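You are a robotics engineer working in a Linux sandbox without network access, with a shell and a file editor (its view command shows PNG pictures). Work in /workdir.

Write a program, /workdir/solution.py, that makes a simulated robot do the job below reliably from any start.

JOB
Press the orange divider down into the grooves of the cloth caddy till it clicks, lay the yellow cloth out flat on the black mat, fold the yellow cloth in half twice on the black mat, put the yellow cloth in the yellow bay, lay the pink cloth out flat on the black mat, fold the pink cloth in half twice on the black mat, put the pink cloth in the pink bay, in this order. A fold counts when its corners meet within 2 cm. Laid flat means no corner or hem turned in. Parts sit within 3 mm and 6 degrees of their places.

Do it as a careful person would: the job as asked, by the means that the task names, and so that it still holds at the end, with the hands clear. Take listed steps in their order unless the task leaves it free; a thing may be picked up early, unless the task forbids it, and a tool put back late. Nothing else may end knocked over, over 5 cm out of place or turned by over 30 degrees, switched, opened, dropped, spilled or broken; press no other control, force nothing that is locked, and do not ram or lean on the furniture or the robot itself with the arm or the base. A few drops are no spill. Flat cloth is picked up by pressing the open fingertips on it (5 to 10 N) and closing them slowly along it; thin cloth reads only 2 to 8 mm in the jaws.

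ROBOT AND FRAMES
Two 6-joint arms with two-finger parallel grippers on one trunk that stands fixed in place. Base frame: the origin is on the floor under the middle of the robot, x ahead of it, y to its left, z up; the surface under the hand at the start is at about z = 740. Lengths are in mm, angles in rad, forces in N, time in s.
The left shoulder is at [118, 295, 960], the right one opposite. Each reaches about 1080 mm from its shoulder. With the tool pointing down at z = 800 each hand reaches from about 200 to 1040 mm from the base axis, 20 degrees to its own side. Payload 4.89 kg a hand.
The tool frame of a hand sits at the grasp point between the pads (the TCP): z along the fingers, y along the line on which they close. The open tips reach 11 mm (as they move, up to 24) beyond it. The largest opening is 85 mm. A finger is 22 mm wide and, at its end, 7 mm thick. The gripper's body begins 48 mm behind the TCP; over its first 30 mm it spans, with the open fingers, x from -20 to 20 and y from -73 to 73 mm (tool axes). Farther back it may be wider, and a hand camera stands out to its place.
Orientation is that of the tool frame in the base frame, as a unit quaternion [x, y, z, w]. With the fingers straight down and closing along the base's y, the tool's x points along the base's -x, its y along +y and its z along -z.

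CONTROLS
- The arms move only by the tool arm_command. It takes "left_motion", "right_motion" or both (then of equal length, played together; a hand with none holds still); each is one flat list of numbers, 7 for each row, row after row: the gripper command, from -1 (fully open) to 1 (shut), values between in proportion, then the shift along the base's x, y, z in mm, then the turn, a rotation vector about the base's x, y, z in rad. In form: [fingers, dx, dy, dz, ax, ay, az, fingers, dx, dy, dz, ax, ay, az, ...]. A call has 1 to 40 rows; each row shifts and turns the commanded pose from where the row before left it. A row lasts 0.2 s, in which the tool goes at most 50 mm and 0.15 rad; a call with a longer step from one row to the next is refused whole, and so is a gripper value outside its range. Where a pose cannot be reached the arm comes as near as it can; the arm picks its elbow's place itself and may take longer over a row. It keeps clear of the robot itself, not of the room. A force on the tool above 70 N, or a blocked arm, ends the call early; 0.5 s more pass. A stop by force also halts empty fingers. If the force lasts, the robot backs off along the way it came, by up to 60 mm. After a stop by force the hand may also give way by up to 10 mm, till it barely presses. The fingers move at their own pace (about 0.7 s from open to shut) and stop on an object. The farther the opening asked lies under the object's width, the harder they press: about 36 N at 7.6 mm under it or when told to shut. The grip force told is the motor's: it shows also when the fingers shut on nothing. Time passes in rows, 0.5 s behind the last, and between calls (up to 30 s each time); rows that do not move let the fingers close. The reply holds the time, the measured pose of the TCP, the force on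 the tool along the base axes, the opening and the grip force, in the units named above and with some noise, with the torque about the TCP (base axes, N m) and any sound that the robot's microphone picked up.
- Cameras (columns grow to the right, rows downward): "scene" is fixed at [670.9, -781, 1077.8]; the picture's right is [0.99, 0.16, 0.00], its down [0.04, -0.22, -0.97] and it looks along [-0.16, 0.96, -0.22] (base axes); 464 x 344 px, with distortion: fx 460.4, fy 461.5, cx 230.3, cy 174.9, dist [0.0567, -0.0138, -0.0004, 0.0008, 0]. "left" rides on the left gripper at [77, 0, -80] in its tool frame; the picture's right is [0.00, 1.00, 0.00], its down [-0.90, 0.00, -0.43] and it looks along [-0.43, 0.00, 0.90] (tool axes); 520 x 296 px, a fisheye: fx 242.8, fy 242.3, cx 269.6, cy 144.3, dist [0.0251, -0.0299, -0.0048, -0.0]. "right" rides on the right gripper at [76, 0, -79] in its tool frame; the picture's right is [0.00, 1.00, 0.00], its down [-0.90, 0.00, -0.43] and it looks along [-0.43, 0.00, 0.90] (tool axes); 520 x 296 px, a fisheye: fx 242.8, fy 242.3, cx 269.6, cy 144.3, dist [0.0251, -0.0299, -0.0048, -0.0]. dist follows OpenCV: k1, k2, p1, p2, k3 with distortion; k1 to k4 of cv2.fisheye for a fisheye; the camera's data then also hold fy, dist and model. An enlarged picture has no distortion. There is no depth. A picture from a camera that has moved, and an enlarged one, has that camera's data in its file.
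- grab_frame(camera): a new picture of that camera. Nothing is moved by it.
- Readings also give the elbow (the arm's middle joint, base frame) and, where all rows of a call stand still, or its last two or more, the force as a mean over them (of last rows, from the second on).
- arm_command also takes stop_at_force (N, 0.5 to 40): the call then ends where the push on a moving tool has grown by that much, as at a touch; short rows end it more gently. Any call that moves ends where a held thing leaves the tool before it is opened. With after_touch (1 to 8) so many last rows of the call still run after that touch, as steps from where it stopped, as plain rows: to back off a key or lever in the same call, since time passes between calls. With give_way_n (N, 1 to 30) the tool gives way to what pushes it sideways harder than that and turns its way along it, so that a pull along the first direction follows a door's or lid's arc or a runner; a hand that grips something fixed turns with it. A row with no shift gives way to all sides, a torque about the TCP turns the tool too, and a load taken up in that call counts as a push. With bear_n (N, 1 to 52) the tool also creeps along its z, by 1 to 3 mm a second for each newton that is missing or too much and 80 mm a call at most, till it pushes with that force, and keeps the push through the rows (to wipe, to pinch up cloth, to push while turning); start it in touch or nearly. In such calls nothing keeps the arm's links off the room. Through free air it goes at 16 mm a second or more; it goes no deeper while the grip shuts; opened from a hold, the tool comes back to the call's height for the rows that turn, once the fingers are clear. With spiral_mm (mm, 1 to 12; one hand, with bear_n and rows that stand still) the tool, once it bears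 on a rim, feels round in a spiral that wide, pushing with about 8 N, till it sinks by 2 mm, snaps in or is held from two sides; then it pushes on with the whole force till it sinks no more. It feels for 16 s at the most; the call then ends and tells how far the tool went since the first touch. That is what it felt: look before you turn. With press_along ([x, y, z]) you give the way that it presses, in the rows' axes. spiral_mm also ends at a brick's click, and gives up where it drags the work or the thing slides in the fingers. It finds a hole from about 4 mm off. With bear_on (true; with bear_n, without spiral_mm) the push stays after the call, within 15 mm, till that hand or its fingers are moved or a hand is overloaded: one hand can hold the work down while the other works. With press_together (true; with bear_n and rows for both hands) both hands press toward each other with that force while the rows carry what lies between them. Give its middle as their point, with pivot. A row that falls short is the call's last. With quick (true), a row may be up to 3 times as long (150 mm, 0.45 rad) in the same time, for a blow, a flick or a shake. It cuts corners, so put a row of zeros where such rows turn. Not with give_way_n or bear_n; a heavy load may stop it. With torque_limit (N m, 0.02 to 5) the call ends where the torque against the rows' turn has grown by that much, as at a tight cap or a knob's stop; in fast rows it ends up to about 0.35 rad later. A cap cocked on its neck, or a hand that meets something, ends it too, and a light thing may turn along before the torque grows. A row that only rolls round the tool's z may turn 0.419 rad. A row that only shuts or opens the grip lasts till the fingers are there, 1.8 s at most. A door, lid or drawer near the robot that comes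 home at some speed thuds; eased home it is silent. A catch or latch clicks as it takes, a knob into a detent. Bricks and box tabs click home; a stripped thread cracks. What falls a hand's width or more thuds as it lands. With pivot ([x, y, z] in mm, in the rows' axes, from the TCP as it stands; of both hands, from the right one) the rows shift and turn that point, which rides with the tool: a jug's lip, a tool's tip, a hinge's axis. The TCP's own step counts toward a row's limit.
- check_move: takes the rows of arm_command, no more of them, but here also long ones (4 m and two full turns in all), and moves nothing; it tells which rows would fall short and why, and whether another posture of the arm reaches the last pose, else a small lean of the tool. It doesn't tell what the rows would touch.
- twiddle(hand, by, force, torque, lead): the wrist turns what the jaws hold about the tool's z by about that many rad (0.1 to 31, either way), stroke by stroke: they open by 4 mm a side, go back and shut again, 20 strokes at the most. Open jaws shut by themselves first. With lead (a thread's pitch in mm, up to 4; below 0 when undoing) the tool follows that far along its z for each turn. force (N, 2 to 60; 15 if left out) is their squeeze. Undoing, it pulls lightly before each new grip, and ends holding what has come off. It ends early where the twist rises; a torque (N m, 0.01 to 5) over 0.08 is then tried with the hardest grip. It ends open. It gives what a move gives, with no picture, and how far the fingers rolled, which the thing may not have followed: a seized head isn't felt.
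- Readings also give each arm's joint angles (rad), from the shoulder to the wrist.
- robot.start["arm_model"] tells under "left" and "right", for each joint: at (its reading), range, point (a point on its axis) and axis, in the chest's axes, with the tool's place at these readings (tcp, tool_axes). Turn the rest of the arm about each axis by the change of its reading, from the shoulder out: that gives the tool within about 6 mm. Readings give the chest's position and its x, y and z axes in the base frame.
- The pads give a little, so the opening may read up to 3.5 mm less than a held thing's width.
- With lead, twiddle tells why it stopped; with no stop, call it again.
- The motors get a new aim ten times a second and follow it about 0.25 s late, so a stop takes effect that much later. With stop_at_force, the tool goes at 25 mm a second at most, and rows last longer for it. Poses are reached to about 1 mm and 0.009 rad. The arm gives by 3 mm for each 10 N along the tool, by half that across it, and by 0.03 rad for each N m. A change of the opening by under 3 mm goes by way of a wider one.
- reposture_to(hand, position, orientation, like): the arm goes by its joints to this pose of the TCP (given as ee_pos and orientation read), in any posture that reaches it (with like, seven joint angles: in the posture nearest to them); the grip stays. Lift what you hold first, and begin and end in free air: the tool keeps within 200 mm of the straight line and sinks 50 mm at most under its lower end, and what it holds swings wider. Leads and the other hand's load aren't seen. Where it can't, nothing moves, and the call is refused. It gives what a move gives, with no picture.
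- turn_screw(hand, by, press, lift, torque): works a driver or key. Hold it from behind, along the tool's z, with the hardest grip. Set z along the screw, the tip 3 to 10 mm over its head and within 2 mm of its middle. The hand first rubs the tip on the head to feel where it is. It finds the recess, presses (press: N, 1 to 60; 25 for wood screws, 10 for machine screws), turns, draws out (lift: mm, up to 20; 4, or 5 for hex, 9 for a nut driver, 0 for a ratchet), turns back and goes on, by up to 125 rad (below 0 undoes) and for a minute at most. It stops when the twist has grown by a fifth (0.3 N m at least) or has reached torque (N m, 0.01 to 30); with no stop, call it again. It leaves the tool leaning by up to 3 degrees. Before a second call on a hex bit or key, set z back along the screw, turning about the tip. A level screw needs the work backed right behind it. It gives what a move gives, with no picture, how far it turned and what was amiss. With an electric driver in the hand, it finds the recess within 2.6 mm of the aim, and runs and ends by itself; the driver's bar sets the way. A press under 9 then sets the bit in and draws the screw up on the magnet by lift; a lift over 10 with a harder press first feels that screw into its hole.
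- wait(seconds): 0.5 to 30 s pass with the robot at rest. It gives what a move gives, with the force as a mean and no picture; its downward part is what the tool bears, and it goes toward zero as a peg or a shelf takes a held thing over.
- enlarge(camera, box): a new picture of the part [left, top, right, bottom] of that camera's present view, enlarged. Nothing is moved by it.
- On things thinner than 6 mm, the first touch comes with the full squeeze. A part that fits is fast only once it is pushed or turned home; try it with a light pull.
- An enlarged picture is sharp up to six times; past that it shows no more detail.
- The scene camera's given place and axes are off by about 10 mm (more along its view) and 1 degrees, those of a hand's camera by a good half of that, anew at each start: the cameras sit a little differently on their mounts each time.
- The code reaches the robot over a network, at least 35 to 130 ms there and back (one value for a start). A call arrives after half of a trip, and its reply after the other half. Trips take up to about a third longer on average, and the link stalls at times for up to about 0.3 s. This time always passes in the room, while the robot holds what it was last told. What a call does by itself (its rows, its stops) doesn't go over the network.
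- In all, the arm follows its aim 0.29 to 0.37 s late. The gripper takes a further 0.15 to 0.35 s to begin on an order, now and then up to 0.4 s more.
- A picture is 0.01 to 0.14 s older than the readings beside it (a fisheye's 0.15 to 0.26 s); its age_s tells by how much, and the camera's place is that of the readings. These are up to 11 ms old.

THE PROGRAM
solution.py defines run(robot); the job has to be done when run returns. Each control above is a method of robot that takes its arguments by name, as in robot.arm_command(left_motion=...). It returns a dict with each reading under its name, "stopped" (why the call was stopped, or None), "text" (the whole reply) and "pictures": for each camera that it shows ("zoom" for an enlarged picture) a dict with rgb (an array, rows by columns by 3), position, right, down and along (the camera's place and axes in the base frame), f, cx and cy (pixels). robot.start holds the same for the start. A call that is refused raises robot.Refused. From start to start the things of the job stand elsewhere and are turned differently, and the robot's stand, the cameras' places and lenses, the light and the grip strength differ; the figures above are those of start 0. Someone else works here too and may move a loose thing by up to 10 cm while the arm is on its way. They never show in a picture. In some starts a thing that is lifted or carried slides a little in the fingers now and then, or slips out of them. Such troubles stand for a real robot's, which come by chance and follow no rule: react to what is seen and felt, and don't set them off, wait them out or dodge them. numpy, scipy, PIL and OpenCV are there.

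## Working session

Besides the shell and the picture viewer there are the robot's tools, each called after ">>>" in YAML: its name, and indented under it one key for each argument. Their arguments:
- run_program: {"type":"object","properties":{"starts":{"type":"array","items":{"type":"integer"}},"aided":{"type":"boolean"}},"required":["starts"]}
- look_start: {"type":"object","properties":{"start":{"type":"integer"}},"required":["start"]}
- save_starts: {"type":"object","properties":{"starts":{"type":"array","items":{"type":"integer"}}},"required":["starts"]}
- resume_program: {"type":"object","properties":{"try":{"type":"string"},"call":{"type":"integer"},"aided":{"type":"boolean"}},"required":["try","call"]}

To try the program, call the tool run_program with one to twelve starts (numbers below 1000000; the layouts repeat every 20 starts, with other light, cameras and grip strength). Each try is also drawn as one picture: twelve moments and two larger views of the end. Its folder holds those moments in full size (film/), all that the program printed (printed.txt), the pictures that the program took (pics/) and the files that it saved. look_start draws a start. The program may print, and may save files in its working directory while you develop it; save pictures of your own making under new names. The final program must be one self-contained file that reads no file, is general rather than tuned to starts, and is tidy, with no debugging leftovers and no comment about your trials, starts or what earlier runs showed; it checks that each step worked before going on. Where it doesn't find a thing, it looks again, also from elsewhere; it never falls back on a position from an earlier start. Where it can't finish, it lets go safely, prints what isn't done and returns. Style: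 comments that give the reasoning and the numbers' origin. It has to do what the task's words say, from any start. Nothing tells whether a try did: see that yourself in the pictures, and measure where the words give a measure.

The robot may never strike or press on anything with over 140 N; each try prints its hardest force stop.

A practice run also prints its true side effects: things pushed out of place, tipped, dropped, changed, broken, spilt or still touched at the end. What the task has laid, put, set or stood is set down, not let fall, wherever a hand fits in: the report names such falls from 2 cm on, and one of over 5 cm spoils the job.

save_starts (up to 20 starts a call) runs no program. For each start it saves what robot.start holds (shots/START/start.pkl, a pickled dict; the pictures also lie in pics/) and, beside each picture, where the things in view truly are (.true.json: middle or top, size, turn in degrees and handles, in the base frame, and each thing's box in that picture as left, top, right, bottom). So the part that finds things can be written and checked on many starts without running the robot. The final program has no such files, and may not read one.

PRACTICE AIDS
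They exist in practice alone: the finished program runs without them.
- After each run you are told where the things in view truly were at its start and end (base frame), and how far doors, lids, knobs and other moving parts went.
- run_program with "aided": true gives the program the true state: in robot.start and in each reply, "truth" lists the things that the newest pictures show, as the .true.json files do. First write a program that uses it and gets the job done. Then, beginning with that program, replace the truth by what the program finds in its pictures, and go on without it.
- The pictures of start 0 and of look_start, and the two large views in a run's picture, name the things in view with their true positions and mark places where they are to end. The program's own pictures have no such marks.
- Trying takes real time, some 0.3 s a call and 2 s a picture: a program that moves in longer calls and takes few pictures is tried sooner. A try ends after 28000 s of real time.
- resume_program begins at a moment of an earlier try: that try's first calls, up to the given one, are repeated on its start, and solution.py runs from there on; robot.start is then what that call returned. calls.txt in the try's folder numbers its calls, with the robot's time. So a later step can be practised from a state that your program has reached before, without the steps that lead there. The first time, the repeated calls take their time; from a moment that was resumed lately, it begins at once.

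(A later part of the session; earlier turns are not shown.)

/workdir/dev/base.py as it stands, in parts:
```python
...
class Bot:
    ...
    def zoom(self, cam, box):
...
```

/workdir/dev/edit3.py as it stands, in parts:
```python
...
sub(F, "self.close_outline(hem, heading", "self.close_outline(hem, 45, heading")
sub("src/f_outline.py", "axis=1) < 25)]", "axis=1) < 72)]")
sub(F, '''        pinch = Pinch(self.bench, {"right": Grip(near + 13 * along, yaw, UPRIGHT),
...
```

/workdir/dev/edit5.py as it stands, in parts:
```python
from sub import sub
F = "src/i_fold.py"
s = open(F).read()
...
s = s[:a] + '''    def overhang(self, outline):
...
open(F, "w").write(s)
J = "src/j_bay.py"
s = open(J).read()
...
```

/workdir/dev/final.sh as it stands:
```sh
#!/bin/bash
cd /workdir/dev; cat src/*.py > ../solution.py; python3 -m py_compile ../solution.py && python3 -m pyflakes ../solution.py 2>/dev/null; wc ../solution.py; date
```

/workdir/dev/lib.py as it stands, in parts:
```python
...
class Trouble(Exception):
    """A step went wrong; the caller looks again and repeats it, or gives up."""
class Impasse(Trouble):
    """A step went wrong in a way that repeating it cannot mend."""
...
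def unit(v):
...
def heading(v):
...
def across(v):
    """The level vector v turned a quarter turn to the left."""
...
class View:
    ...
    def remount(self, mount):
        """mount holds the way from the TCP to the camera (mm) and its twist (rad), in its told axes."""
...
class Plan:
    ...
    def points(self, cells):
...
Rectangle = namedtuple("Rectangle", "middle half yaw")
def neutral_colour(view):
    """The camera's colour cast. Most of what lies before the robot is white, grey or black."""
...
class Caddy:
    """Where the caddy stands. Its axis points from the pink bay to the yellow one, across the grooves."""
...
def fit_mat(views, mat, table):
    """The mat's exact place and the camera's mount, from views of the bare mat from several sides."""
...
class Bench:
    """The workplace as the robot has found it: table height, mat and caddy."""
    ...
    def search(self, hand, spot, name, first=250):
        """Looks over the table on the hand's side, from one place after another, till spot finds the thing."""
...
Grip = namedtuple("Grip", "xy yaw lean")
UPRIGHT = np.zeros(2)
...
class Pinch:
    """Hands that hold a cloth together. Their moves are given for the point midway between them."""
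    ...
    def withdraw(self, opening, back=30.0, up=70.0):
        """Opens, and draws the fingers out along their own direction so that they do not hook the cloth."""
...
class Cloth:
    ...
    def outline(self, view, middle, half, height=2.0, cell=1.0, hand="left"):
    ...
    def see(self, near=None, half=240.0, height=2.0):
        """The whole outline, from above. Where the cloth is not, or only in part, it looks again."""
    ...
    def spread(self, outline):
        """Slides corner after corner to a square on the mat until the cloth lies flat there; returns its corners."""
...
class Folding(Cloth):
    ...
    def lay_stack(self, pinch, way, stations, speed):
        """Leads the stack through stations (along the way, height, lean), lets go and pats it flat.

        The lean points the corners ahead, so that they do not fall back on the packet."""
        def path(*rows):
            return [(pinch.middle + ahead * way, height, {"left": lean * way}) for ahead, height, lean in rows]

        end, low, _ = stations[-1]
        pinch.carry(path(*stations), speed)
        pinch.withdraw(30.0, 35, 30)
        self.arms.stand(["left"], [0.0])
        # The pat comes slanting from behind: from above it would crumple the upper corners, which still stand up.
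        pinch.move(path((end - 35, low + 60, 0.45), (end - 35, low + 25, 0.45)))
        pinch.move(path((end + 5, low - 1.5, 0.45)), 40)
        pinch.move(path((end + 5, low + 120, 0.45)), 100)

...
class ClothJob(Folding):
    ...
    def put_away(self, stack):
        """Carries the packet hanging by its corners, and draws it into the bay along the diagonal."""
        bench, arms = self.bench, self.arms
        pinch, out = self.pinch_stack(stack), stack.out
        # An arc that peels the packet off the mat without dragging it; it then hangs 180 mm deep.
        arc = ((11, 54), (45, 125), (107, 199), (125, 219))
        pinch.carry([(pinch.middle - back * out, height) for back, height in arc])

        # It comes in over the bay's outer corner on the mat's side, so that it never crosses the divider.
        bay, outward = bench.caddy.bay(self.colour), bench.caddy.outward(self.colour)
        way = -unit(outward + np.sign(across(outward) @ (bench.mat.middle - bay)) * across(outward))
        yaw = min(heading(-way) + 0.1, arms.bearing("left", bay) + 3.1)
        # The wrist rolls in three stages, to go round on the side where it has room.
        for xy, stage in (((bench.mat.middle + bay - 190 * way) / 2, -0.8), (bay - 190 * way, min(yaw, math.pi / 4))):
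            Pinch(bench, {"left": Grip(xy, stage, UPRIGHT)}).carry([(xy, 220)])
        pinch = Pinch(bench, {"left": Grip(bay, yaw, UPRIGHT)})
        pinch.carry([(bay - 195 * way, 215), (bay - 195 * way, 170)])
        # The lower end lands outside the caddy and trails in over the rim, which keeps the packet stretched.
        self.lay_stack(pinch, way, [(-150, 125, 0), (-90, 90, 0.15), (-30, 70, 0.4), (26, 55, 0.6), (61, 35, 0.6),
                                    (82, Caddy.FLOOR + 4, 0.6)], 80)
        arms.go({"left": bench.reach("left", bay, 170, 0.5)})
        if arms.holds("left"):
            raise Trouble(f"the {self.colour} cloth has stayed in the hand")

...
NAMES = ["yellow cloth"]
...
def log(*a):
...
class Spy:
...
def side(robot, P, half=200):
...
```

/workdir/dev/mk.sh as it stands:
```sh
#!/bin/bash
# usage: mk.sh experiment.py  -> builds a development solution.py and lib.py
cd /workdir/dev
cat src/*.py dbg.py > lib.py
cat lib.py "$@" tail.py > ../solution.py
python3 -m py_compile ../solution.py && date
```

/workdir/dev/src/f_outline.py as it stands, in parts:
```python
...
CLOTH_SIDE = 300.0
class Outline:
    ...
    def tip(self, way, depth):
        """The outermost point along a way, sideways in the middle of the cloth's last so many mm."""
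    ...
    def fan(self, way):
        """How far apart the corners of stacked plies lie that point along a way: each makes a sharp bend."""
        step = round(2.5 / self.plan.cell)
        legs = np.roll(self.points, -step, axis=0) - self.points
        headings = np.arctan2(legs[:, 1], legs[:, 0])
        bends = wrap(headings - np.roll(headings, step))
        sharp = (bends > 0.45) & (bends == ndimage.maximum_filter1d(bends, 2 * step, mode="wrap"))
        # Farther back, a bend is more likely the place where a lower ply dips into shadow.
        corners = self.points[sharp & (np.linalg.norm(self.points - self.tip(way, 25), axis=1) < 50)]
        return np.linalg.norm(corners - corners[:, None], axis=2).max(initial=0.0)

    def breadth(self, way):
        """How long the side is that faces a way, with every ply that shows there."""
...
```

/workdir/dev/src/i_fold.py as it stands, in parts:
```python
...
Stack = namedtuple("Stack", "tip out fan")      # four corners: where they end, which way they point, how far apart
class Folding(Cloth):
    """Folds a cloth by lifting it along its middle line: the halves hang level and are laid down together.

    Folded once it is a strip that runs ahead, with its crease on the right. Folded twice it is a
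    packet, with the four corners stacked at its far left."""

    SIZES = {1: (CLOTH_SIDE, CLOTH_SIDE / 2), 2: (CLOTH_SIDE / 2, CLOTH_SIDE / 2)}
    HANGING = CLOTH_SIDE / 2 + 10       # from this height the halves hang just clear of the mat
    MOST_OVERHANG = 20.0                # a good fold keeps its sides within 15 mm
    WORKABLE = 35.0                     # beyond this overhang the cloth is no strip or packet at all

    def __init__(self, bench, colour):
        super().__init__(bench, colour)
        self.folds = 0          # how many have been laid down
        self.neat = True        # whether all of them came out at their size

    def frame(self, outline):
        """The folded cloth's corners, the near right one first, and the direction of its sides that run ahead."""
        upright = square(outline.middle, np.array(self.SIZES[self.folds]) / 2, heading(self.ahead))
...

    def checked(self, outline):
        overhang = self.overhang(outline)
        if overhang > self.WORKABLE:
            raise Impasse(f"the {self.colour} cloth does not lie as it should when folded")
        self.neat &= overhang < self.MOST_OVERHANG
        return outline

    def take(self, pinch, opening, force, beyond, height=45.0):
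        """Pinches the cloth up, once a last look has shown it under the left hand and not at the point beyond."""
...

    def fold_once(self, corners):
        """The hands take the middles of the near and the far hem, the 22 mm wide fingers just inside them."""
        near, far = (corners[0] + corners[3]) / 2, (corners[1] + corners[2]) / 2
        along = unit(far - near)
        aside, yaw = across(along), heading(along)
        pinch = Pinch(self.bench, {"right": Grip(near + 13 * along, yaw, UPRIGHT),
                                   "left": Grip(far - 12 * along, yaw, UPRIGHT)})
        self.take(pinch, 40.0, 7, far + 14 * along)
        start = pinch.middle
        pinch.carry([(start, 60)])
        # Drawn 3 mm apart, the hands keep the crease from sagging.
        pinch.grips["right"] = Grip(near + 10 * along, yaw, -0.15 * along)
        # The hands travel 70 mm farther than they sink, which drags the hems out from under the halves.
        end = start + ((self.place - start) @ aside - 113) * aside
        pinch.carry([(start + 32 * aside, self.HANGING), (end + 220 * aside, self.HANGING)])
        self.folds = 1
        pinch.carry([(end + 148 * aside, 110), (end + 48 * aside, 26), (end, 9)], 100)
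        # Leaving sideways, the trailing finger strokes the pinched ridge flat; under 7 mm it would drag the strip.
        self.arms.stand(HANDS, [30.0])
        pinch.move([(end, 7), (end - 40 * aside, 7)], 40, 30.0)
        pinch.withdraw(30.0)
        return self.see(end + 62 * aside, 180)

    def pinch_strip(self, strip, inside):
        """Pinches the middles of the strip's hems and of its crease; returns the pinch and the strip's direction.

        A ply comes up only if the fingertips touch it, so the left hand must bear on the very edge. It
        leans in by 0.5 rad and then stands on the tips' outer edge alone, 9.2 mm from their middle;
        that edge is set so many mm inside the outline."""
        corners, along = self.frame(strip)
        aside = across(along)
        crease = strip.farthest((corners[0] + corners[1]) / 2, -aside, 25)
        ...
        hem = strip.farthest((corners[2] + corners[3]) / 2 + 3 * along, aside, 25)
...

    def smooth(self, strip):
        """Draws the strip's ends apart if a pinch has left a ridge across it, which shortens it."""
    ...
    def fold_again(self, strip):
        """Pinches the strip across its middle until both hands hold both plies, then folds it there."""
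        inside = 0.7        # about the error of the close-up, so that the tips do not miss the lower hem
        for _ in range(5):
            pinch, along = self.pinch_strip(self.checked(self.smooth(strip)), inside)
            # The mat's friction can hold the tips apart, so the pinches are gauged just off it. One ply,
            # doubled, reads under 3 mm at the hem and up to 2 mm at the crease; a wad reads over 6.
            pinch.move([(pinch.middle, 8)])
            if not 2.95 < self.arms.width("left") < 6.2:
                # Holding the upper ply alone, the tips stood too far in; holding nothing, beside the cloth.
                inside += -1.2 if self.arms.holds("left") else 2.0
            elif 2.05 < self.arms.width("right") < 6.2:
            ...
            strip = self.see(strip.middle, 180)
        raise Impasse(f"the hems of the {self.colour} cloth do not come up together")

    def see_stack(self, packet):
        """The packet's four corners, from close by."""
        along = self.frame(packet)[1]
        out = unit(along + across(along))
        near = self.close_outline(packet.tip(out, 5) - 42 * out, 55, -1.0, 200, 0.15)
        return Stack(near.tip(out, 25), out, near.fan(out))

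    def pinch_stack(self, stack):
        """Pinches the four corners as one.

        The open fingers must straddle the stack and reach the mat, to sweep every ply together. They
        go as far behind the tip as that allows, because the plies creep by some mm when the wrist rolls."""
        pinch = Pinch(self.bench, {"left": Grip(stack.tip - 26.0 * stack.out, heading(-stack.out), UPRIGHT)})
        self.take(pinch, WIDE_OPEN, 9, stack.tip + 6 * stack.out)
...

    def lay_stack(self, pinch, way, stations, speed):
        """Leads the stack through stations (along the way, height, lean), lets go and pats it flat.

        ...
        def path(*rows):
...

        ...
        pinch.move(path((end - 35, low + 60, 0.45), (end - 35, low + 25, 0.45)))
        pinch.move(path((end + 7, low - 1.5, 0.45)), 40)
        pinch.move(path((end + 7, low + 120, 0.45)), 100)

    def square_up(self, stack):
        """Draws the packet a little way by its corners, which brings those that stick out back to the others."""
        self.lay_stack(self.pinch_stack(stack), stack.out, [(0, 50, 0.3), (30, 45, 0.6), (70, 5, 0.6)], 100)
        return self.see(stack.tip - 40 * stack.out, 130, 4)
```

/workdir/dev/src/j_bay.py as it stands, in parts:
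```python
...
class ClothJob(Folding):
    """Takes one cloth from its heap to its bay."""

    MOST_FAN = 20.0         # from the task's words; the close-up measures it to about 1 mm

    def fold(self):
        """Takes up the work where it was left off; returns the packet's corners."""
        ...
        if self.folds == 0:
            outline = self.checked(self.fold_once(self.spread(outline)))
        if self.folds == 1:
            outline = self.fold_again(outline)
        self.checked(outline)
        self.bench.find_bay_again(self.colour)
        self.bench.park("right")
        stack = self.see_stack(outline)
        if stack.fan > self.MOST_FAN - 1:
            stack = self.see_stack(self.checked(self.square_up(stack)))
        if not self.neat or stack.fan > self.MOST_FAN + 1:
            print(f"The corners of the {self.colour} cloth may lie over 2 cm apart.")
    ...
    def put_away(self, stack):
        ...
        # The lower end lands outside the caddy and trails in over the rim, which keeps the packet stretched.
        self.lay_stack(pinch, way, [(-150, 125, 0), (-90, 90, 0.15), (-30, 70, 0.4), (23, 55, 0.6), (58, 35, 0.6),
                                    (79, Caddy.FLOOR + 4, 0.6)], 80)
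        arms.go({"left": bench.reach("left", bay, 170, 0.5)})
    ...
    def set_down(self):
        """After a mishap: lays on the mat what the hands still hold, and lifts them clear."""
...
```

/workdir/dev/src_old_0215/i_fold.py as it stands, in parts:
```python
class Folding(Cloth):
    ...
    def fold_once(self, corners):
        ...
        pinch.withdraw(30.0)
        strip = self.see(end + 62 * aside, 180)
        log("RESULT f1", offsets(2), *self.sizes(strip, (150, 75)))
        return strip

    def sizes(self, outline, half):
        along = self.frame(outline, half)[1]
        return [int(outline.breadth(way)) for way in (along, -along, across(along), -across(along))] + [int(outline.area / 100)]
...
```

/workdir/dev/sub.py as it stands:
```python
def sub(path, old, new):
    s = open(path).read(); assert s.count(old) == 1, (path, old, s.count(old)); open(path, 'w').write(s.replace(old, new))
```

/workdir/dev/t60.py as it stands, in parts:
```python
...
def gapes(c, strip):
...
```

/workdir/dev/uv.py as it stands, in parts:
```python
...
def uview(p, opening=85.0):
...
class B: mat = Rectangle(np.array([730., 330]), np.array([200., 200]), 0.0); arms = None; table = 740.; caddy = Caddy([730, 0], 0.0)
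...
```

```bash
cd /workdir/dev && python - <<'E'
from sub import sub
F, J, O = 'src/i_fold.py', 'src/j_bay.py', 'src/f_outline.py'
sub(O, '''        sharp = (bends > 0.45) & (bends == ndimage.maximum_filter1d(bends, 2 * step, mode="wrap"))
        # Farther back, a bend is more likely the place where a lower ply dips into shadow.
        corners = self.points[sharp & (np.linalg.norm(self.points - self.tip(way, 25), axis=1) < 50)]
''', '''        # Shadow blunts the lower corners; farther back, a hem that dips into it feigns bends of up to 0.8 rad.
        back = np.linalg.norm(self.points - self.tip(way, 25), axis=1)
        sharp = (bends > np.where(back < 20, 0.45, 0.85)) & (back < 60)
        corners = self.points[sharp & (bends == ndimage.maximum_filter1d(bends, 2 * step, mode="wrap"))]
''')
sub(F, '''    MOST_OVERHANG = 20.0                # a good fold keeps its sides within 15 mm
    WORKABLE = 35.0                     # beyond this overhang the cloth is no strip or packet at all
''', '''    MOST_APART = 20.0                   # from the task's words; a close-up measures it to about 1 mm
    WORKABLE = 35.0                     # beyond this overhang the cloth is no packet at all
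''')
sub(F, '''        self.neat = True        # whether all of them came out at their size
''', '')
sub(F, '''    def checked(self, outline):
        overhang = self.overhang(outline)
        if overhang > self.WORKABLE:
            raise Impasse(f"the {self.colour} cloth does not lie as it should when folded")
        self.neat &= overhang < self.MOST_OVERHANG
        return outline
''', '''    def is_even(self, strip):
        """Whether the strip has its size, and its corners meet at both ends."""
        def fan(out):
            end = self.outline(strip.plan.view, strip.tip(out, 5) - 42 * out, 55, 2, 0.25)
            return math.inf if end is None else end.fan(out)

        along = self.frame(strip)[1]
        return max(self.overhang(strip), *(fan(unit(across(along) + way)) for way in (along, -along))) < self.MOST_APART
''')
sub(F, '''    def fold_once(self, corners):
        """The hands take the middles of the near and the far hem, the 22 mm wide fingers just inside them."""
        near, far = (corners[0] + corners[3]) / 2, (corners[1] + corners[2]) / 2
        along = unit(far - near)
        aside, yaw = across(along), heading(along)
        pinch = Pinch(self.bench, {"right": Grip(near + 13 * along, yaw, UPRIGHT),
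                                   "left": Grip(far - 12 * along, yaw, UPRIGHT)})
        self.take(pinch, 40.0, 7, far + 14 * along)
        start = pinch.middle
        pinch.carry([(start, 60)])
        # Drawn 3 mm apart, the hands keep the crease from sagging.
        pinch.grips["right"] = Grip(near + 10 * along, yaw, -0.15 * along)
''', '''    def lift_line(self, near, far, inside):
        """Lifts the cloth by a line between two points of its near and far hem, pinched so many mm inside them."""
        along = unit(far - near)
        pinch = Pinch(self.bench, {"right": Grip(near + (inside + 1) * along, heading(along), UPRIGHT),
                                   "left": Grip(far - inside * along, heading(along), UPRIGHT)})
        self.take(pinch, 40.0, 7, far + 14 * along)
        pinch.carry([(pinch.middle, 60)])
        # Drawn 3 mm apart, the hands keep the line from sagging.
        pinch.grips["right"] = Grip(near + (inside - 2) * along, heading(along), -0.15 * along)
        return pinch

    def fold_once(self, corners):
        """The hands take the middles of the near and the far hem, the 22 mm wide fingers just inside them."""
        near, far = (corners[0] + corners[3]) / 2, (corners[1] + corners[2]) / 2
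        pinch = self.lift_line(near, far, 12)
        start, aside = pinch.middle, across(unit(far - near))
''')
sub(F, '''    def pinch_strip(self, strip, inside):''', '''    def unfold(self, strip):
        """Lifts a faulty strip by its upper hem till it falls open, and lays it out toward the left."""
        along = self.frame(strip)[1]
        aside = across(along)
        # So far from all hems, the fingertips touch the upper ply alone.
        near, far = (strip.tip(unit(2 * aside + way), 3) - 33 * aside for way in (-along, along))
        if not 0.8 * CLOTH_SIDE < (far - near) @ self.ahead < 1.1 * CLOTH_SIDE:
            raise Impasse(f"the {self.colour} cloth is folded askew and cannot be opened")
        pinch = self.lift_line(near, far, 22)
        middle = pinch.middle + ((self.place - pinch.middle) @ aside) * aside
        pinch.carry([(middle - 80 * aside, 170), (middle - 160 * aside, 275)])      # it hangs 250 mm deep
        self.folds, self.last_seen = 0, middle + 50 * aside
        pinch.carry([(middle + way * aside, height) for way, height in ((-100, 225), (120, 26), (170, 9))], 100)
        pinch.withdraw(45.0)

    def pinch_strip(self, strip, inside):''')
sub(F, '''        """Pinches the strip across its middle until both hands hold both plies, then folds it there."""
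        inside = 0.7        # about the error of the close-up, so that the tips do not miss the lower hem
        for _ in range(5):
            pinch, along = self.pinch_strip(self.checked(self.smooth(strip)), inside)
''', '''        """Pinches the strip across its middle until both hands hold both plies, then folds it there.

        A strip that is no good for this is opened, for the first fold to be made anew."""
        inside = 0.7        # about the error of the close-up, so that the tips do not miss the lower hem
        for _ in range(4):
            strip = self.smooth(strip)
            if not self.is_even(strip):
                break
            pinch, along = self.pinch_strip(strip, inside)
''')
sub(F, '''        raise Impasse(f"the hems of the {self.colour} cloth do not come up together")
''', '''        self.unfold(strip)
        raise Trouble(f"the hems of the {self.colour} cloth do not come to lie together")
''')
sub(F, '''        along = self.frame(packet)[1]
        out = unit(along + across(along))
''', '''        overhang = self.overhang(packet)
        if overhang > self.WORKABLE:
            raise Impasse(f"the {self.colour} cloth does not lie as it should when folded twice")
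        along = self.frame(packet)[1]
        out = unit(along + across(along))
''')
sub(F, "Stack(near.tip(out, 25), out, near.fan(out))", "Stack(near.tip(out, 25), out, max(near.fan(out), overhang))")
sub(F, '''    def pinch_stack(self, stack):
        """Pinches the four corners as one.

        The open fingers must straddle the stack and reach the mat, to sweep every ply together. They
        go as far behind the tip as that allows, because the plies creep by some mm when the wrist rolls."""
        pinch = Pinch(self.bench, {"left": Grip(stack.tip - 26.0 * stack.out,''', '''    def pinch_stack(self, stack, depth):
        """Pinches the four corners as one, so many mm behind their tip.

        Up to 26 mm, the wide open fingers straddle the stack and reach the mat, so that they sweep
        every ply together; under 20 mm, plies creep out when the wrist rolls."""
        pinch = Pinch(self.bench, {"left": Grip(stack.tip - depth * stack.out,''')
sub(F, 'path((end + 7, low - 1.5, 0.45))', 'path((end + 5, low - 1.5, 0.45))')
sub(F, 'path((end + 7, low + 120, 0.45))', 'path((end + 5, low + 120, 0.45))')
sub(F, 'self.lay_stack(self.pinch_stack(stack), stack.out,', 'self.lay_stack(self.pinch_stack(stack, 25.0), stack.out,')
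sub(J, '''(23, 55, 0.6), (58, 35, 0.6),
                                    (79, Caddy.FLOOR + 4, 0.6)]''', '''(26, 55, 0.6), (61, 35, 0.6),
                                    (82, Caddy.FLOOR + 4, 0.6)]''')
sub(J, '''    MOST_FAN = 20.0         # from the task's words; the close-up measures it to about 1 mm

''', '')
sub(J, 'self.checked(self.fold_once(self.spread(outline)))', 'self.fold_once(self.spread(outline))')
sub(J, '''        self.checked(outline)
''', '')
sub(J, '''        if stack.fan > self.MOST_FAN - 1:
            stack = self.see_stack(self.checked(self.square_up(stack)))
        if not self.neat or stack.fan > self.MOST_FAN + 1:''', '''        if stack.fan > self.MOST_APART - 1:
            stack = self.see_stack(self.square_up(stack))
        if stack.fan > self.MOST_APART + 1:''')
sub(J, 'self.pinch_stack(stack), stack.out', 'self.pinch_stack(stack, 22.0), stack.out')
E
cat > r6.py <<'E'
def run(robot):
    NAMES[:] = ["yellow cloth"]
    robot = Spy(robot); b = Bench(robot); arms = b.arms
    b.mat = Rectangle(np.array([730., 330]), np.array([200., 200]), 0.0); b.caddy = Caddy([731, 0], 0.0)
    b.neutral["left"] = np.array(NEUTRAL); b.eyes.mount["left"] = b.eyes.mount["left"] + np.array(DM)
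    c = ClothJob(b, "yellow"); c.folds = 1; c.last_seen = np.array([700., 240])
    old = Pinch.carry
    def carry(self, *a):
        old(self, *a); side(robot, [700, 300, 860], 260)
    Pinch.carry = carry
    try: c.fold()
    except Trouble: c.set_down()
    Pinch.carry = old
    strip = c.fold_once(c.spread(c.see(half=190.0)))
    log("EVEN", c.is_even(strip))
E
./mk.sh r6.py; python - <<'E'
from uv import *
d='/workdir/runs/060_start629'
P=sorted(glob.glob(d+'/pics/*zoom.png'))[:5]
views=[uview(p) for p in P]; m0=views[0].mount.copy()
mat,m=fit_mat(views,B.mat,740.)
print(mat,m-m0)
open('r6.py','a').write(f"NEUTRAL={neutral_colour(uview(d+'/pics/001_left.png')).tolist()}\nDM={(m-m0).tolist()}\n")
b = B(); b.neutral = {'left': neutral_colour(uview(d+'/pics/001_left.png'))}; c = ClothJob(b, 'yellow'); c.folds = 1
v=uview(d+'/pics/198_zoom.png'); v.remount(m); s=c.outline(v,[700,245],210)
along=c.frame(s)[1]; aside=across(along)
print(c.is_even(s), s.breadth(aside), [s.tip(unit(2*aside+w),3) for w in (-along,along)])
E
./mk.sh r6.py; grep -n "enlarge" ../runs/060_start629/calls.txt | tail -5; awk 'length>120' src/*.py
```

```text
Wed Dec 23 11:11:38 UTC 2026
Rectangle(middle=array([729.09459606, 330.28139515]), half=array([200.80016826, 200.78181427]), yaw=np.float64(-0.0018174664693419126)) [ 3.31260293e+00  1.49324655e+00 -1.18570390e+01  5.75775947e-03
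  3.68380309e-03  5.85433479e-03]
False 307.2686897589814 [array([540.02375036, 317.49715404]), array([841.69671747, 319.64150614])]
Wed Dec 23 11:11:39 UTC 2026
132:132 180.7 s enlarge
167:167 233.9 s enlarge
170:170 238.3 s enlarge
203:203 288.0 s enlarge
219:219 308.5 s enlarge
```

>>> resume_program:
  try: "060_start629"
  call: 167
  aided: true

```text
start 629: the program ran to its end; ended at 391 s after 117 calls; force stops 0; side effects: none; picture: runs/061_start629/film.png
truly, at the start (base frame, mm): handled divider middle [644.0, -168.0, 788.0], turned -18.0 degrees; yellow cloth middle [630.0, 671.0, 755.0], its own corners [[554.0, 775.0, 747.0], [554.0, 568.0, 744.0], [705.0, 582.0, 741.0], [712.0, 776.0, 741.0]], 36% lying open; black mat top [730.0, 330.0, 740.0], turned 90.0 degrees; yellow bay top [828.0, 0.0, 744.0], turned 90.0 degrees; pink cloth middle [831.0, 671.0, 754.0], its own corners [[723.0, 769.0, 743.0], [744.0, 578.0, 741.0], [887.0, 573.0, 741.0], [900.0, 764.0, 741.0]], 37% lying open; pink bay top [632.0, 0.0, 744.0], turned 90.0 degrees; cloth caddy middle [730.0, 0.0, 760.0], turned -90.0 degrees; divider stand middle [644.0, -168.0, 751.0], turned -18.0 degrees
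truly, at the end (base frame, mm): handled divider middle [731.0, 0.0, 789.0], turned 90.0 degrees; yellow cloth middle [694.0, 240.0, 742.0], its own corners [[540.0, 320.0, 741.0], [537.0, 290.0, 741.0], [836.0, 312.0, 741.0], [841.0, 314.0, 742.0]], 52% lying open; black mat top [730.0, 330.0, 740.0], turned 90.0 degrees; yellow bay top [829.0, 0.0, 744.0], turned 90.0 degrees; pink cloth middle [831.0, 670.0, 754.0], its own corners [[723.0, 769.0, 743.0], [747.0, 572.0, 741.0], [887.0, 573.0, 741.0], [900.0, 764.0, 741.0]], 38% lying open; pink bay top [633.0, 0.0, 744.0], turned 90.0 degrees; silicone spacer middle [380.0, -305.0, 749.0], turned -90.0 degrees; silicone spacer middle [392.0, -355.0, 749.0], turned -90.0 degrees; carriage plate middle [540.0, -370.0, 762.0], turned -90.0 degrees; silicone spacer middle [380.0, -405.0, 749.0], turned -90.0 degrees; divider stand middle [644.0, -168.0, 751.0], turned -18.0 degrees; silicone spacer middle [392.0, -455.0, 749.0], turned -90.0 degrees; cloth caddy middle [731.0, 0.0, 760.0], turned -90.0 degrees; belt clamp middle [380.0, -530.0, 749.0], turned -96.0 degrees
```

```bash
cd /workdir/dev; cut -c1-200 ../runs/061_start629/log.txt | grep -v "view\|^    #" | cut -c1-130 | uniq; python mont.py 4 400 $(ls ../runs/061_start629/v/*.png | sed -n '3p;5,8p') $(ls ../runs/061_start629/v/*.png | tail -3)
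```

```text
      TRUE yellow cloth [[540, 315, 747], [537, 286, 741], [838, 317, 741], [843, 319, 742]] top 764 open 0.52 {'centre': [696.0, 
PINCH 3.2 2.8
      TRUE yellow cloth [[537, 293, 785], [540, 292, 741], [834, 321, 741], [841, 295, 786]] top 813 open 0.44 {'centre': [696.0, 
      TRUE yellow cloth [[536, 150, 1010], [544, 138, 766], [840, 143, 763], [839, 144, 1001]] top 1032 open 0.10 {'centre': [695.
      TRUE yellow cloth [[540, 481, 746], [549, 215, 743], [848, 215, 741], [840, 457, 741]] top 767 open 0.88 {'centre': [699.0, 
TROUBLE the hems of the yellow cloth do not come to lie together
      TRUE yellow cloth [[543, 497, 741], [549, 215, 743], [848, 215, 741], [838, 455, 741]] top 764 open 0.91 {'centre': [699.0, 
      TRUE yellow cloth [[503, 439, 745], [551, 146, 744], [848, 192, 741], [798, 479, 741]] top 751 open 1.00 {'centre': [680.0, 
      TRUE yellow cloth [[536, 437, 745], [548, 145, 744], [849, 148, 741], [834, 446, 741]] top 747 open 1.00 {'centre': [697.0, 
      TRUE yellow cloth [[546, 448, 745], [550, 154, 744], [850, 149, 741], [847, 448, 741]] top 747 open 1.00 {'centre': [703.0, 
RESULT flat
      TRUE yellow cloth [[546, 448, 745], [550, 154, 744], [850, 149, 741], [847, 448, 741]] top 747 open 1.00 {'centre': [703.0, 
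PINCH 3.3 2.6
      TRUE yellow cloth [[540, 320, 741], [537, 290, 741], [836, 312, 741], [841, 314, 742]] top 757 open 0.52 {'centre': [694.0, 
RESULT f1 10 [3, 30][5, 2]
EVEN False
```

View /workdir/dev/m.png

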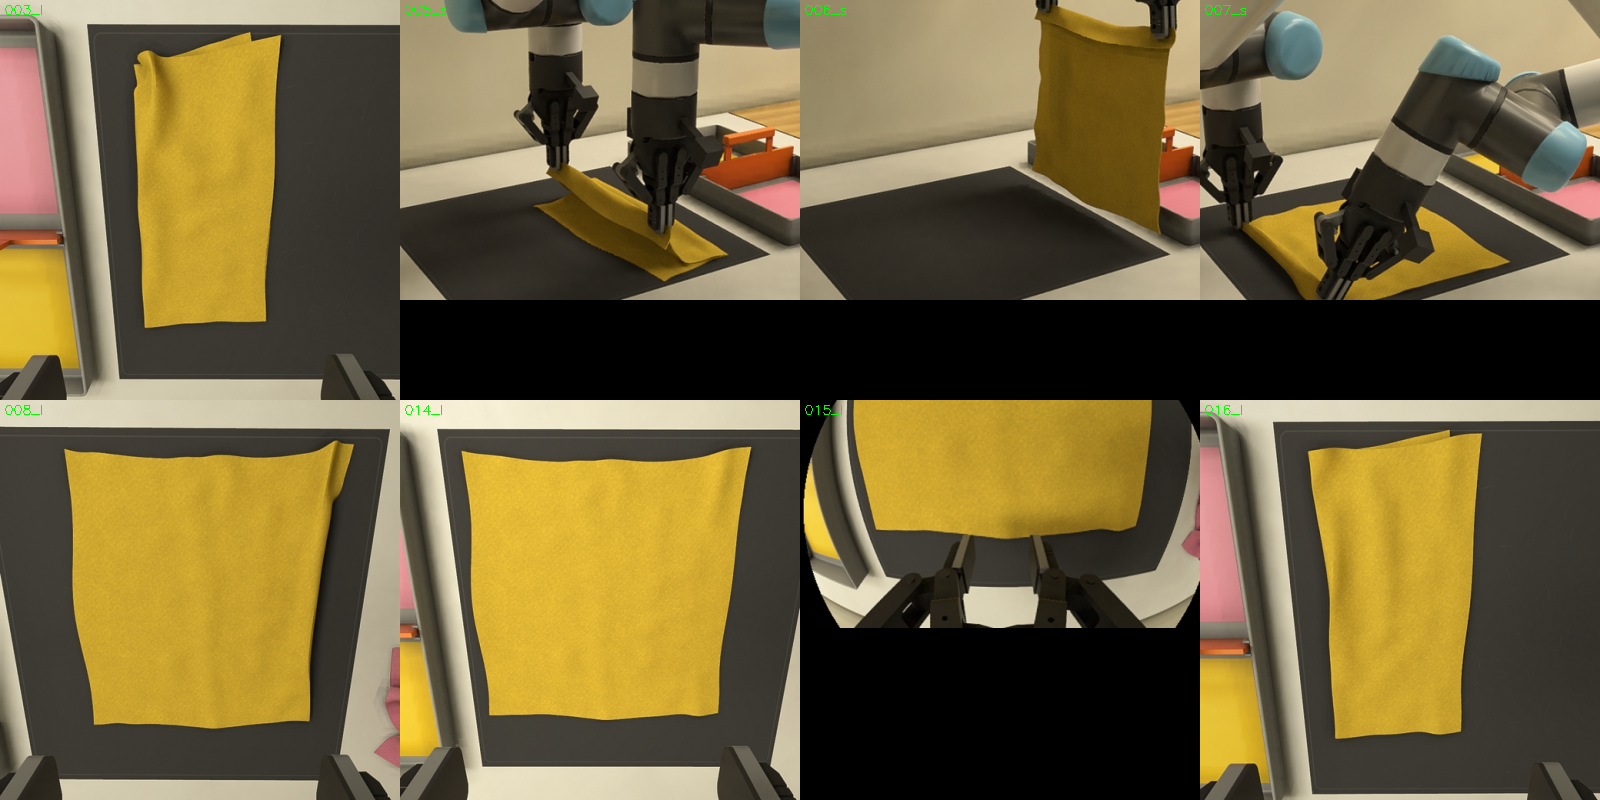

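```bash
cd /workdir/dev && cat > t62.py <<'E'
import glob,re,ast,numpy as np
D=[]
for run in ['041','042','043','044','045','047','048','049','055','061']:
  for d in sorted(glob.glob(f'/workdir/runs/{run}_*')):
    L=open(d+'/log.txt').read().split('\n'); T=None; st=None
    for i,l in enumerate(L):
        m = re.match(r'\s+TRUE (\w+) cloth (\[\[.*?\]\])', l)
        if m: T=np.array(ast.literal_eval(m[2]),float); col=m[1][0]
        if l.startswith('RESULT flat') and T is not None: st=dict(T=T)
        if st is not None and l.startswith('PINCH') and 'p' not in st:
            g=lambda k,h:(np.array(ast.literal_eval(re.search(h+r' n=\d+ p=(\[.*?\])',L[k])[1])), np.array(ast.literal_eval(re.search(h+r' n=\d+ p=\[.*?\] F=(\[.*?\])',L[k])[1])))
            ks=[k for k in range(i-9,i) if ' R n=' in L[k]]
            st['p']=g(ks[-3],'R')[0]; st['F']=g(ks[-3],'R')[1]; st['F2']=g(ks[-2],'R')[1]; st['pl']=g(ks[-3],'L')[0]; st['w']=l
        if st is not None and l.startswith('RESULT f1') and 'p' in st:
            T0=st['T']; D.append((round(st['p'][1]-(T0[0,1]+T0[1,1])/2,1), int(T[0,1]-T[1,1]), round(st['pl'][1]-(T0[2,1]+T0[3,1])/2,1), int(T[3,1]-T[2,1]), run, d[-3:]+col, round(st['p'][0]-(T0[0,0]+T0[1,0])/2,1), st['F'].round(1).tolist(), st['F2'].round(1).tolist(), T0[:2].astype(int).tolist())); st=None
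D.sort()
print(len(D)); print(' '.join(f'{d[0]}:{d[1]}' for d in D))
print(' '.join(f'{d[2]}:{d[3]}' for d in sorted(D,key=lambda d:d[2])))
for d in [d for d in D if abs(d[1]-7)>8]+D[:3]+D[50:53]: print(*d)
E
python t62.py
```

```text
105
-5.0:6 -4.4:7 -4.1:6 -4.1:7 -3.5:7 -3.2:6 -2.7:8 -2.5:6 -2.3:7 -2.3:9 -2.0:8 -2.0:31 -1.9:7 -1.9:7 -1.9:7 -1.9:7 -1.9:8 -1.8:8 -1.7:8 -1.7:8 -1.6:7 -1.5:7 -1.5:7 -1.5:8 -1.5:8 -1.4:7 -1.4:9 -1.3:6 -1.3:6 -1.3:7 -1.3:7 -1.3:8 -1.2:8 -1.2:8 -1.1:7 -1.0:3 -1.0:6 -1.0:6 -0.9:5 -0.8:6 -0.8:7 -0.8:7 -0.8:8 -0.7:7 -0.7:8 -0.6:5 -0.5:7 -0.5:7 -0.4:6 -0.4:6 -0.4:6 -0.4:7 -0.3:6 -0.3:7 -0.3:8 -0.3:9 -0.1:7 0.0:6 0.0:7 0.0:7 0.1:7 0.1:10 0.2:6 0.2:6 0.2:6 0.2:7 0.2:7 0.2:8 0.2:30 0.3:9 0.4:4 0.4:8 0.4:8 0.6:7 0.6:7 0.6:7 0.6:8 0.6:8 0.7:7 0.7:8 0.7:9 0.8:9 0.9:6 1.0:7 1.0:8 1.1:7 1.2:7 1.2:8 1.3:8 1.3:9 1.4:6 1.6:7 1.7:8 1.8:9 1.9:7 2.1:9 2.2:6 2.3:7 2.4:7 2.4:9 2.5:5 2.6:7 2.7:6 2.8:6 2.9:8
-4.7:-1 -4.4:2 -3.8:3 -3.7:2 -3.7:3 -3.5:4 -3.5:3 -3.5:1 -3.3:3 -3.2:0 -3.2:1 -3.2:2 -3.1:2 -3.1:1 -3.0:1 -3.0:0 -3.0:2 -2.9:2 -2.9:2 -2.9:1 -2.7:3 -2.7:2 -2.5:1 -2.5:-4 -2.4:1 -2.3:3 -2.3:-1 -2.3:2 -2.2:1 -2.2:1 -2.2:1 -2.2:1 -2.1:2 -2.1:2 -2.1:1 -2.0:0 -2.0:3 -2.0:0 -1.9:2 -1.6:2 -1.6:1 -1.6:4 -1.5:-1 -1.4:2 -1.4:3 -1.4:0 -1.3:3 -1.3:0 -1.1:1 -1.1:1 -1.1:1 -1.1:4 -1.1:2 -1.0:1 -1.0:0 -0.9:0 -0.9:1 -0.9:2 -0.9:1 -0.9:1 -0.9:1 -0.9:5 -0.8:1 -0.8:0 -0.8:2 -0.7:1 -0.7:3 -0.6:2 -0.5:2 -0.4:1 -0.4:2 -0.4:4 -0.4:2 -0.4:3 -0.3:0 -0.1:3 0.0:2 0.1:1 0.1:4 0.2:1 0.2:0 0.3:1 0.3:2 0.3:0 0.4:1 0.5:4 0.5:1 0.5:2 0.5:1 0.5:0 0.7:2 0.8:2 1.1:4 1.4:1 1.5:3 1.5:3 1.7:3 1.8:2 1.8:3 2.0:1 2.0:1 2.2:1 2.3:1 2.7:-19 6.2:1
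-2.0 31 -3.5 4 049 521y 12.7 [-0.6, -0.2, 5.4] [0.6, 1.6, 7.1] [[544, 440, 748], [551, 147, 743]]
0.2 30 -0.8 2 061 629y 12.9 [-0.6, -0.6, 5.2] [2.2, -0.4, 5.8] [[546, 448, 745], [550, 154, 744]]
-5.0 6 -1.4 2 049 520p 14.6 [-0.9, -1.0, 5.7] [-0.5, 1.3, 7.5] [[543, 448, 741], [544, 152, 741]]
-4.4 7 -3.0 1 049 528y 15.6 [-1.0, -1.2, 5.9] [-1.3, 0.8, 6.7] [[544, 445, 748], [546, 152, 743]]
-4.1 6 -0.9 0 049 525p 12.8 [-1.0, -1.0, 5.8] [-1.1, 1.0, 6.6] [[541, 446, 741], [548, 149, 741]]
-0.4 6 -0.1 3 055 585p 13.0 [-1.0, -0.2, 5.9] [-0.3, -1.0, 6.9] [[543, 446, 742], [547, 150, 741]]
-0.4 7 2.0 1 049 522y 15.8 [-0.9, -1.0, 5.7] [0.6, 0.6, 8.4] [[543, 443, 749], [548, 151, 743]]
-0.3 6 -2.0 3 055 586y 13.3 [-1.0, -1.2, 5.7] [-0.5, 0.3, 6.3] [[544, 439, 749], [553, 146, 743]]
```

```bash
cd /workdir/dev && python - <<'E'
from sub import sub
F = 'src/i_fold.py'
sub(F, '''        self.folds = 0          # how many have been laid down
''', '''        self.folds = 0                  # how many have been laid down
        self.shifts = np.zeros(2)       # how far left of their middles the near and the far hem are pinched
''')
sub(F, '''    def is_even(self, strip):
        """Whether the strip has its size, and its corners meet at both ends."""
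''', '''    def gapes(self, strip):
        """Whether the corners miss each other at the strip's near end, and at its far end."""
''')
sub(F, '''        return max(self.overhang(strip), *(fan(unit(across(along) + way)) for way in (along, -along))) < self.MOST_APART
''', '''        return [fan(unit(across(along) + way)) > self.MOST_APART for way in (-along, along)]
''')
sub(F, "            if not self.is_even(strip):\n", "            if self.overhang(strip) > self.MOST_APART or any(self.gapes(strip)):\n")
sub(F, "self.take(pinch, 40.0, 7, far + 14 * along)", "self.take(pinch, 40.0, 9, far + 14 * along)")
sub(F, '''        near, far = (corners[0] + corners[3]) / 2, (corners[1] + corners[2]) / 2
        pinch = self.lift_line(near, far, 12)
        start, aside = pinch.middle, across(unit(far - near))
''', '''        near, far = (corners[0] + corners[3]) / 2, (corners[1] + corners[2]) / 2
        aside = across(unit(far - near))
        pinch = self.lift_line(near + self.shifts[0] * aside, far + self.shifts[1] * aside, 12)
        start = pinch.middle
''')
sub(F, '''        return self.see(end + 62 * aside, 180)
''', '''        strip = self.see(end + 62 * aside, 180)
        # An end gapes where its crease has formed beside the middle. Should the fold be made anew,
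        # that hand pinches farther left, or, if it has done so already, farther right.
        self.shifts = np.where(self.gapes(strip), np.where(self.shifts > 0, -8.0, 8.0), self.shifts)
        return strip
''')
E
./mk.sh r6.py; python - <<'E'
from uv import *
d='/workdir/runs/060_start629'
b = B(); b.neutral = {'left': neutral_colour(uview(d+'/pics/001_left.png'))}; c = ClothJob(b, 'yellow'); c.folds = 1
s=c.outline(uview(d+'/pics/198_zoom.png'),[700,245],210)
print(c.gapes(s), np.where(c.gapes(s), np.where(c.shifts > 0, -8.0, 8.0), c.shifts))
E
python t60.py; python uv.py 056 | grep -o "^6.. .\|fan [0-9]*" | tr '\n' ' '; python uv.py 060 | grep -o "fan [0-9]*" | tr '\n' ' '; python uv.py 050 | grep -o "fan [0-9]*" | tr '\n' ' '; ./final.sh; awk 'length>120' ../solution.py; grep -n "MOST_FAN\|MOST_OVERHANG\|checked\|neat\|is_even" ../solution.py; python -m pyflakes ../solution.py
```

```text
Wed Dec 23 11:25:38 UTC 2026
[np.True_, np.False_] [8. 0.]
165 [129  29   2   1   0   1   1   0   0   0   2]
[('619y', [0, 16], None), ('629y', [29, 0], None), ('629y', [53, 0], None), ('629y', [54, 4], None), ('521y', [32, 5], '11 [4, 31][7, 4]')]
[8.0, 8.0, 8.0, 9.0, 9.0, 9.0, 9.0, 11.0]
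608 y fan 16 fan 18 608 p fan 11 609 y fan 12 609 p fan 21 fan 0 610 y fan 18 610 p fan 4 611 y fan 18 611 p fan 15 612 y fan 21 fan 24 612 p fan 8 613 y fan 23 fan 35 613 p fan 19 fan 6 614 y fan 17 614 p fan 17 615 y fan 29 fan 22 615 p fan 10 616 y fan 17 616 p fan 6 617 y fan 12 617 p fan 8 618 y fan 10 618 p fan 23 fan 14 619 y fan 22 fan 14 619 p fan 20 fan 12 fan 22 fan 14 fan 20 fan 15 fan 20 fan 20 fan 14 fan 9 fan 13 fan 13 fan 15 fan 20 fan 8 fan 18 fan 16 fan 20 fan 7 fan 10 fan 14 fan 9 fan 0 fan 15 fan 22 fan 5 fan 21 fan 8 fan 21 fan 9 fan 21 fan 54 fan 10 fan 18 fan 10 fan 23 fan 7 fan 7 fan 18 fan 9 fan 10 fan 68 fan 34 fan 20 fan 16 fan 11 fan 10 fan 13 fan 22 fan 10 fan 21 fan 5 fan 10 fan 13 fan 19 fan 13 fan 23 fan 16 fan 17 fan 22 fan 57 fan 9  1494  9079 76797 ../solution.py
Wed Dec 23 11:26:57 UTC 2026
1296:        # The half that lands underneath falls 6 mm short, so it is given that much more.
python3.13: No module named pyflakes
```

```bash
cd /workdir/dev && sed -i 's/& (back < 60)/\& (back < 45)/' src/f_outline.py && ./final.sh && sed -n '/^class Folding/,/def pinch_strip/p' ../solution.py | sed -n '8,60p' && sed -n '/^class ClothJob/,/def put_away/p' ../solution.py
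```

```text
 1494  9079 76797 ../solution.py
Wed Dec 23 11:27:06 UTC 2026
    HANGING = CLOTH_SIDE / 2 + 10       # from this height the halves hang just clear of the mat
    MOST_APART = 20.0                   # from the task's words; a close-up measures it to about 1 mm
    WORKABLE = 35.0                     # beyond this overhang the cloth is no packet at all

    def __init__(self, bench, colour):
        super().__init__(bench, colour)
        self.folds = 0                  # how many have been laid down
        self.shifts = np.zeros(2)       # how far left of their middles the near and the far hem are pinched

    def frame(self, outline):
        """The folded cloth's corners, the near right one first, and the direction of its sides that run ahead."""
        upright = square(outline.middle, np.array(self.SIZES[self.folds]) / 2, heading(self.ahead))
        corners = self.matched(outline.corners(), upright)
        return corners, unit(corners[1] + corners[2] - corners[0] - corners[3])

    def overhang(self, outline):
        """By how many mm the sides miss the size of an exact fold; infinite if the area is far off too."""
        length, width = self.SIZES[self.folds]
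        if not 0.8 < outline.area / (length * width) < 1.25:
            return math.inf
        along = self.frame(outline)[1]
        sides = np.array([outline.breadth(way) for way in (along, -along, across(along), -across(along))])
        return np.abs(sides - [width, width, length, length]).max()

    def gapes(self, strip):
        """Whether the corners miss each other at the strip's near end, and at its far end."""
        def fan(out):
            end = self.outline(strip.plan.view, strip.tip(out, 5) - 42 * out, 55, 2, 0.25)
            return math.inf if end is None else end.fan(out)

        along = self.frame(strip)[1]
        return [fan(unit(across(along) + way)) > self.MOST_APART for way in (-along, along)]

    def take(self, pinch, opening, force, beyond, height=45.0):
        """Pinches the cloth up, once a last look has shown it under the left hand and not at the point beyond."""
        pinch.hover(opening, height)
        grip = pinch.grips["left"].xy
        if not self.still_there("left", [grip + 8 * unit(grip - beyond)], [beyond]):
            raise Trouble(f"the {self.colour} cloth has been moved")
        pinch.gather(opening, force)

    def close_outline(self, point, half, yaw, distance, slant):
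        near = self.outline(self.bench.look("left", point, half + 10, yaw, distance, slant), point, half, 1, 0.25)
        if near is None:
            raise Trouble(f"the {self.colour} cloth has been moved")
        return near

    def lift_line(self, near, far, inside):
        """Lifts the cloth by a line between two points of its near and far hem, pinched so many mm inside them."""
        along = unit(far - near)
        pinch = Pinch(self.bench, {"right": Grip(near + (inside + 1) * along, heading(along), UPRIGHT),
                                   "left": Grip(far - inside * along, heading(along), UPRIGHT)})
        self.take(pinch, 40.0, 9, far + 14 * along)
class ClothJob(Folding):
    """Takes one cloth from its heap to its bay."""

    def fold(self):
        """Takes up the work where it was left off; returns the packet's corners."""
        outline = self.see(half=190.0)
        if self.folds == 0:
            outline = self.fold_once(self.spread(outline))
        if self.folds == 1:
            outline = self.fold_again(outline)
        self.bench.find_bay_again(self.colour)
        self.bench.park("right")
        stack = self.see_stack(outline)
        if stack.fan > self.MOST_APART - 1:
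            stack = self.see_stack(self.square_up(stack))
        if stack.fan > self.MOST_APART + 1:
            print(f"The corners of the {self.colour} cloth may lie over 2 cm apart.")
        return stack

    def put_away(self, stack):
```

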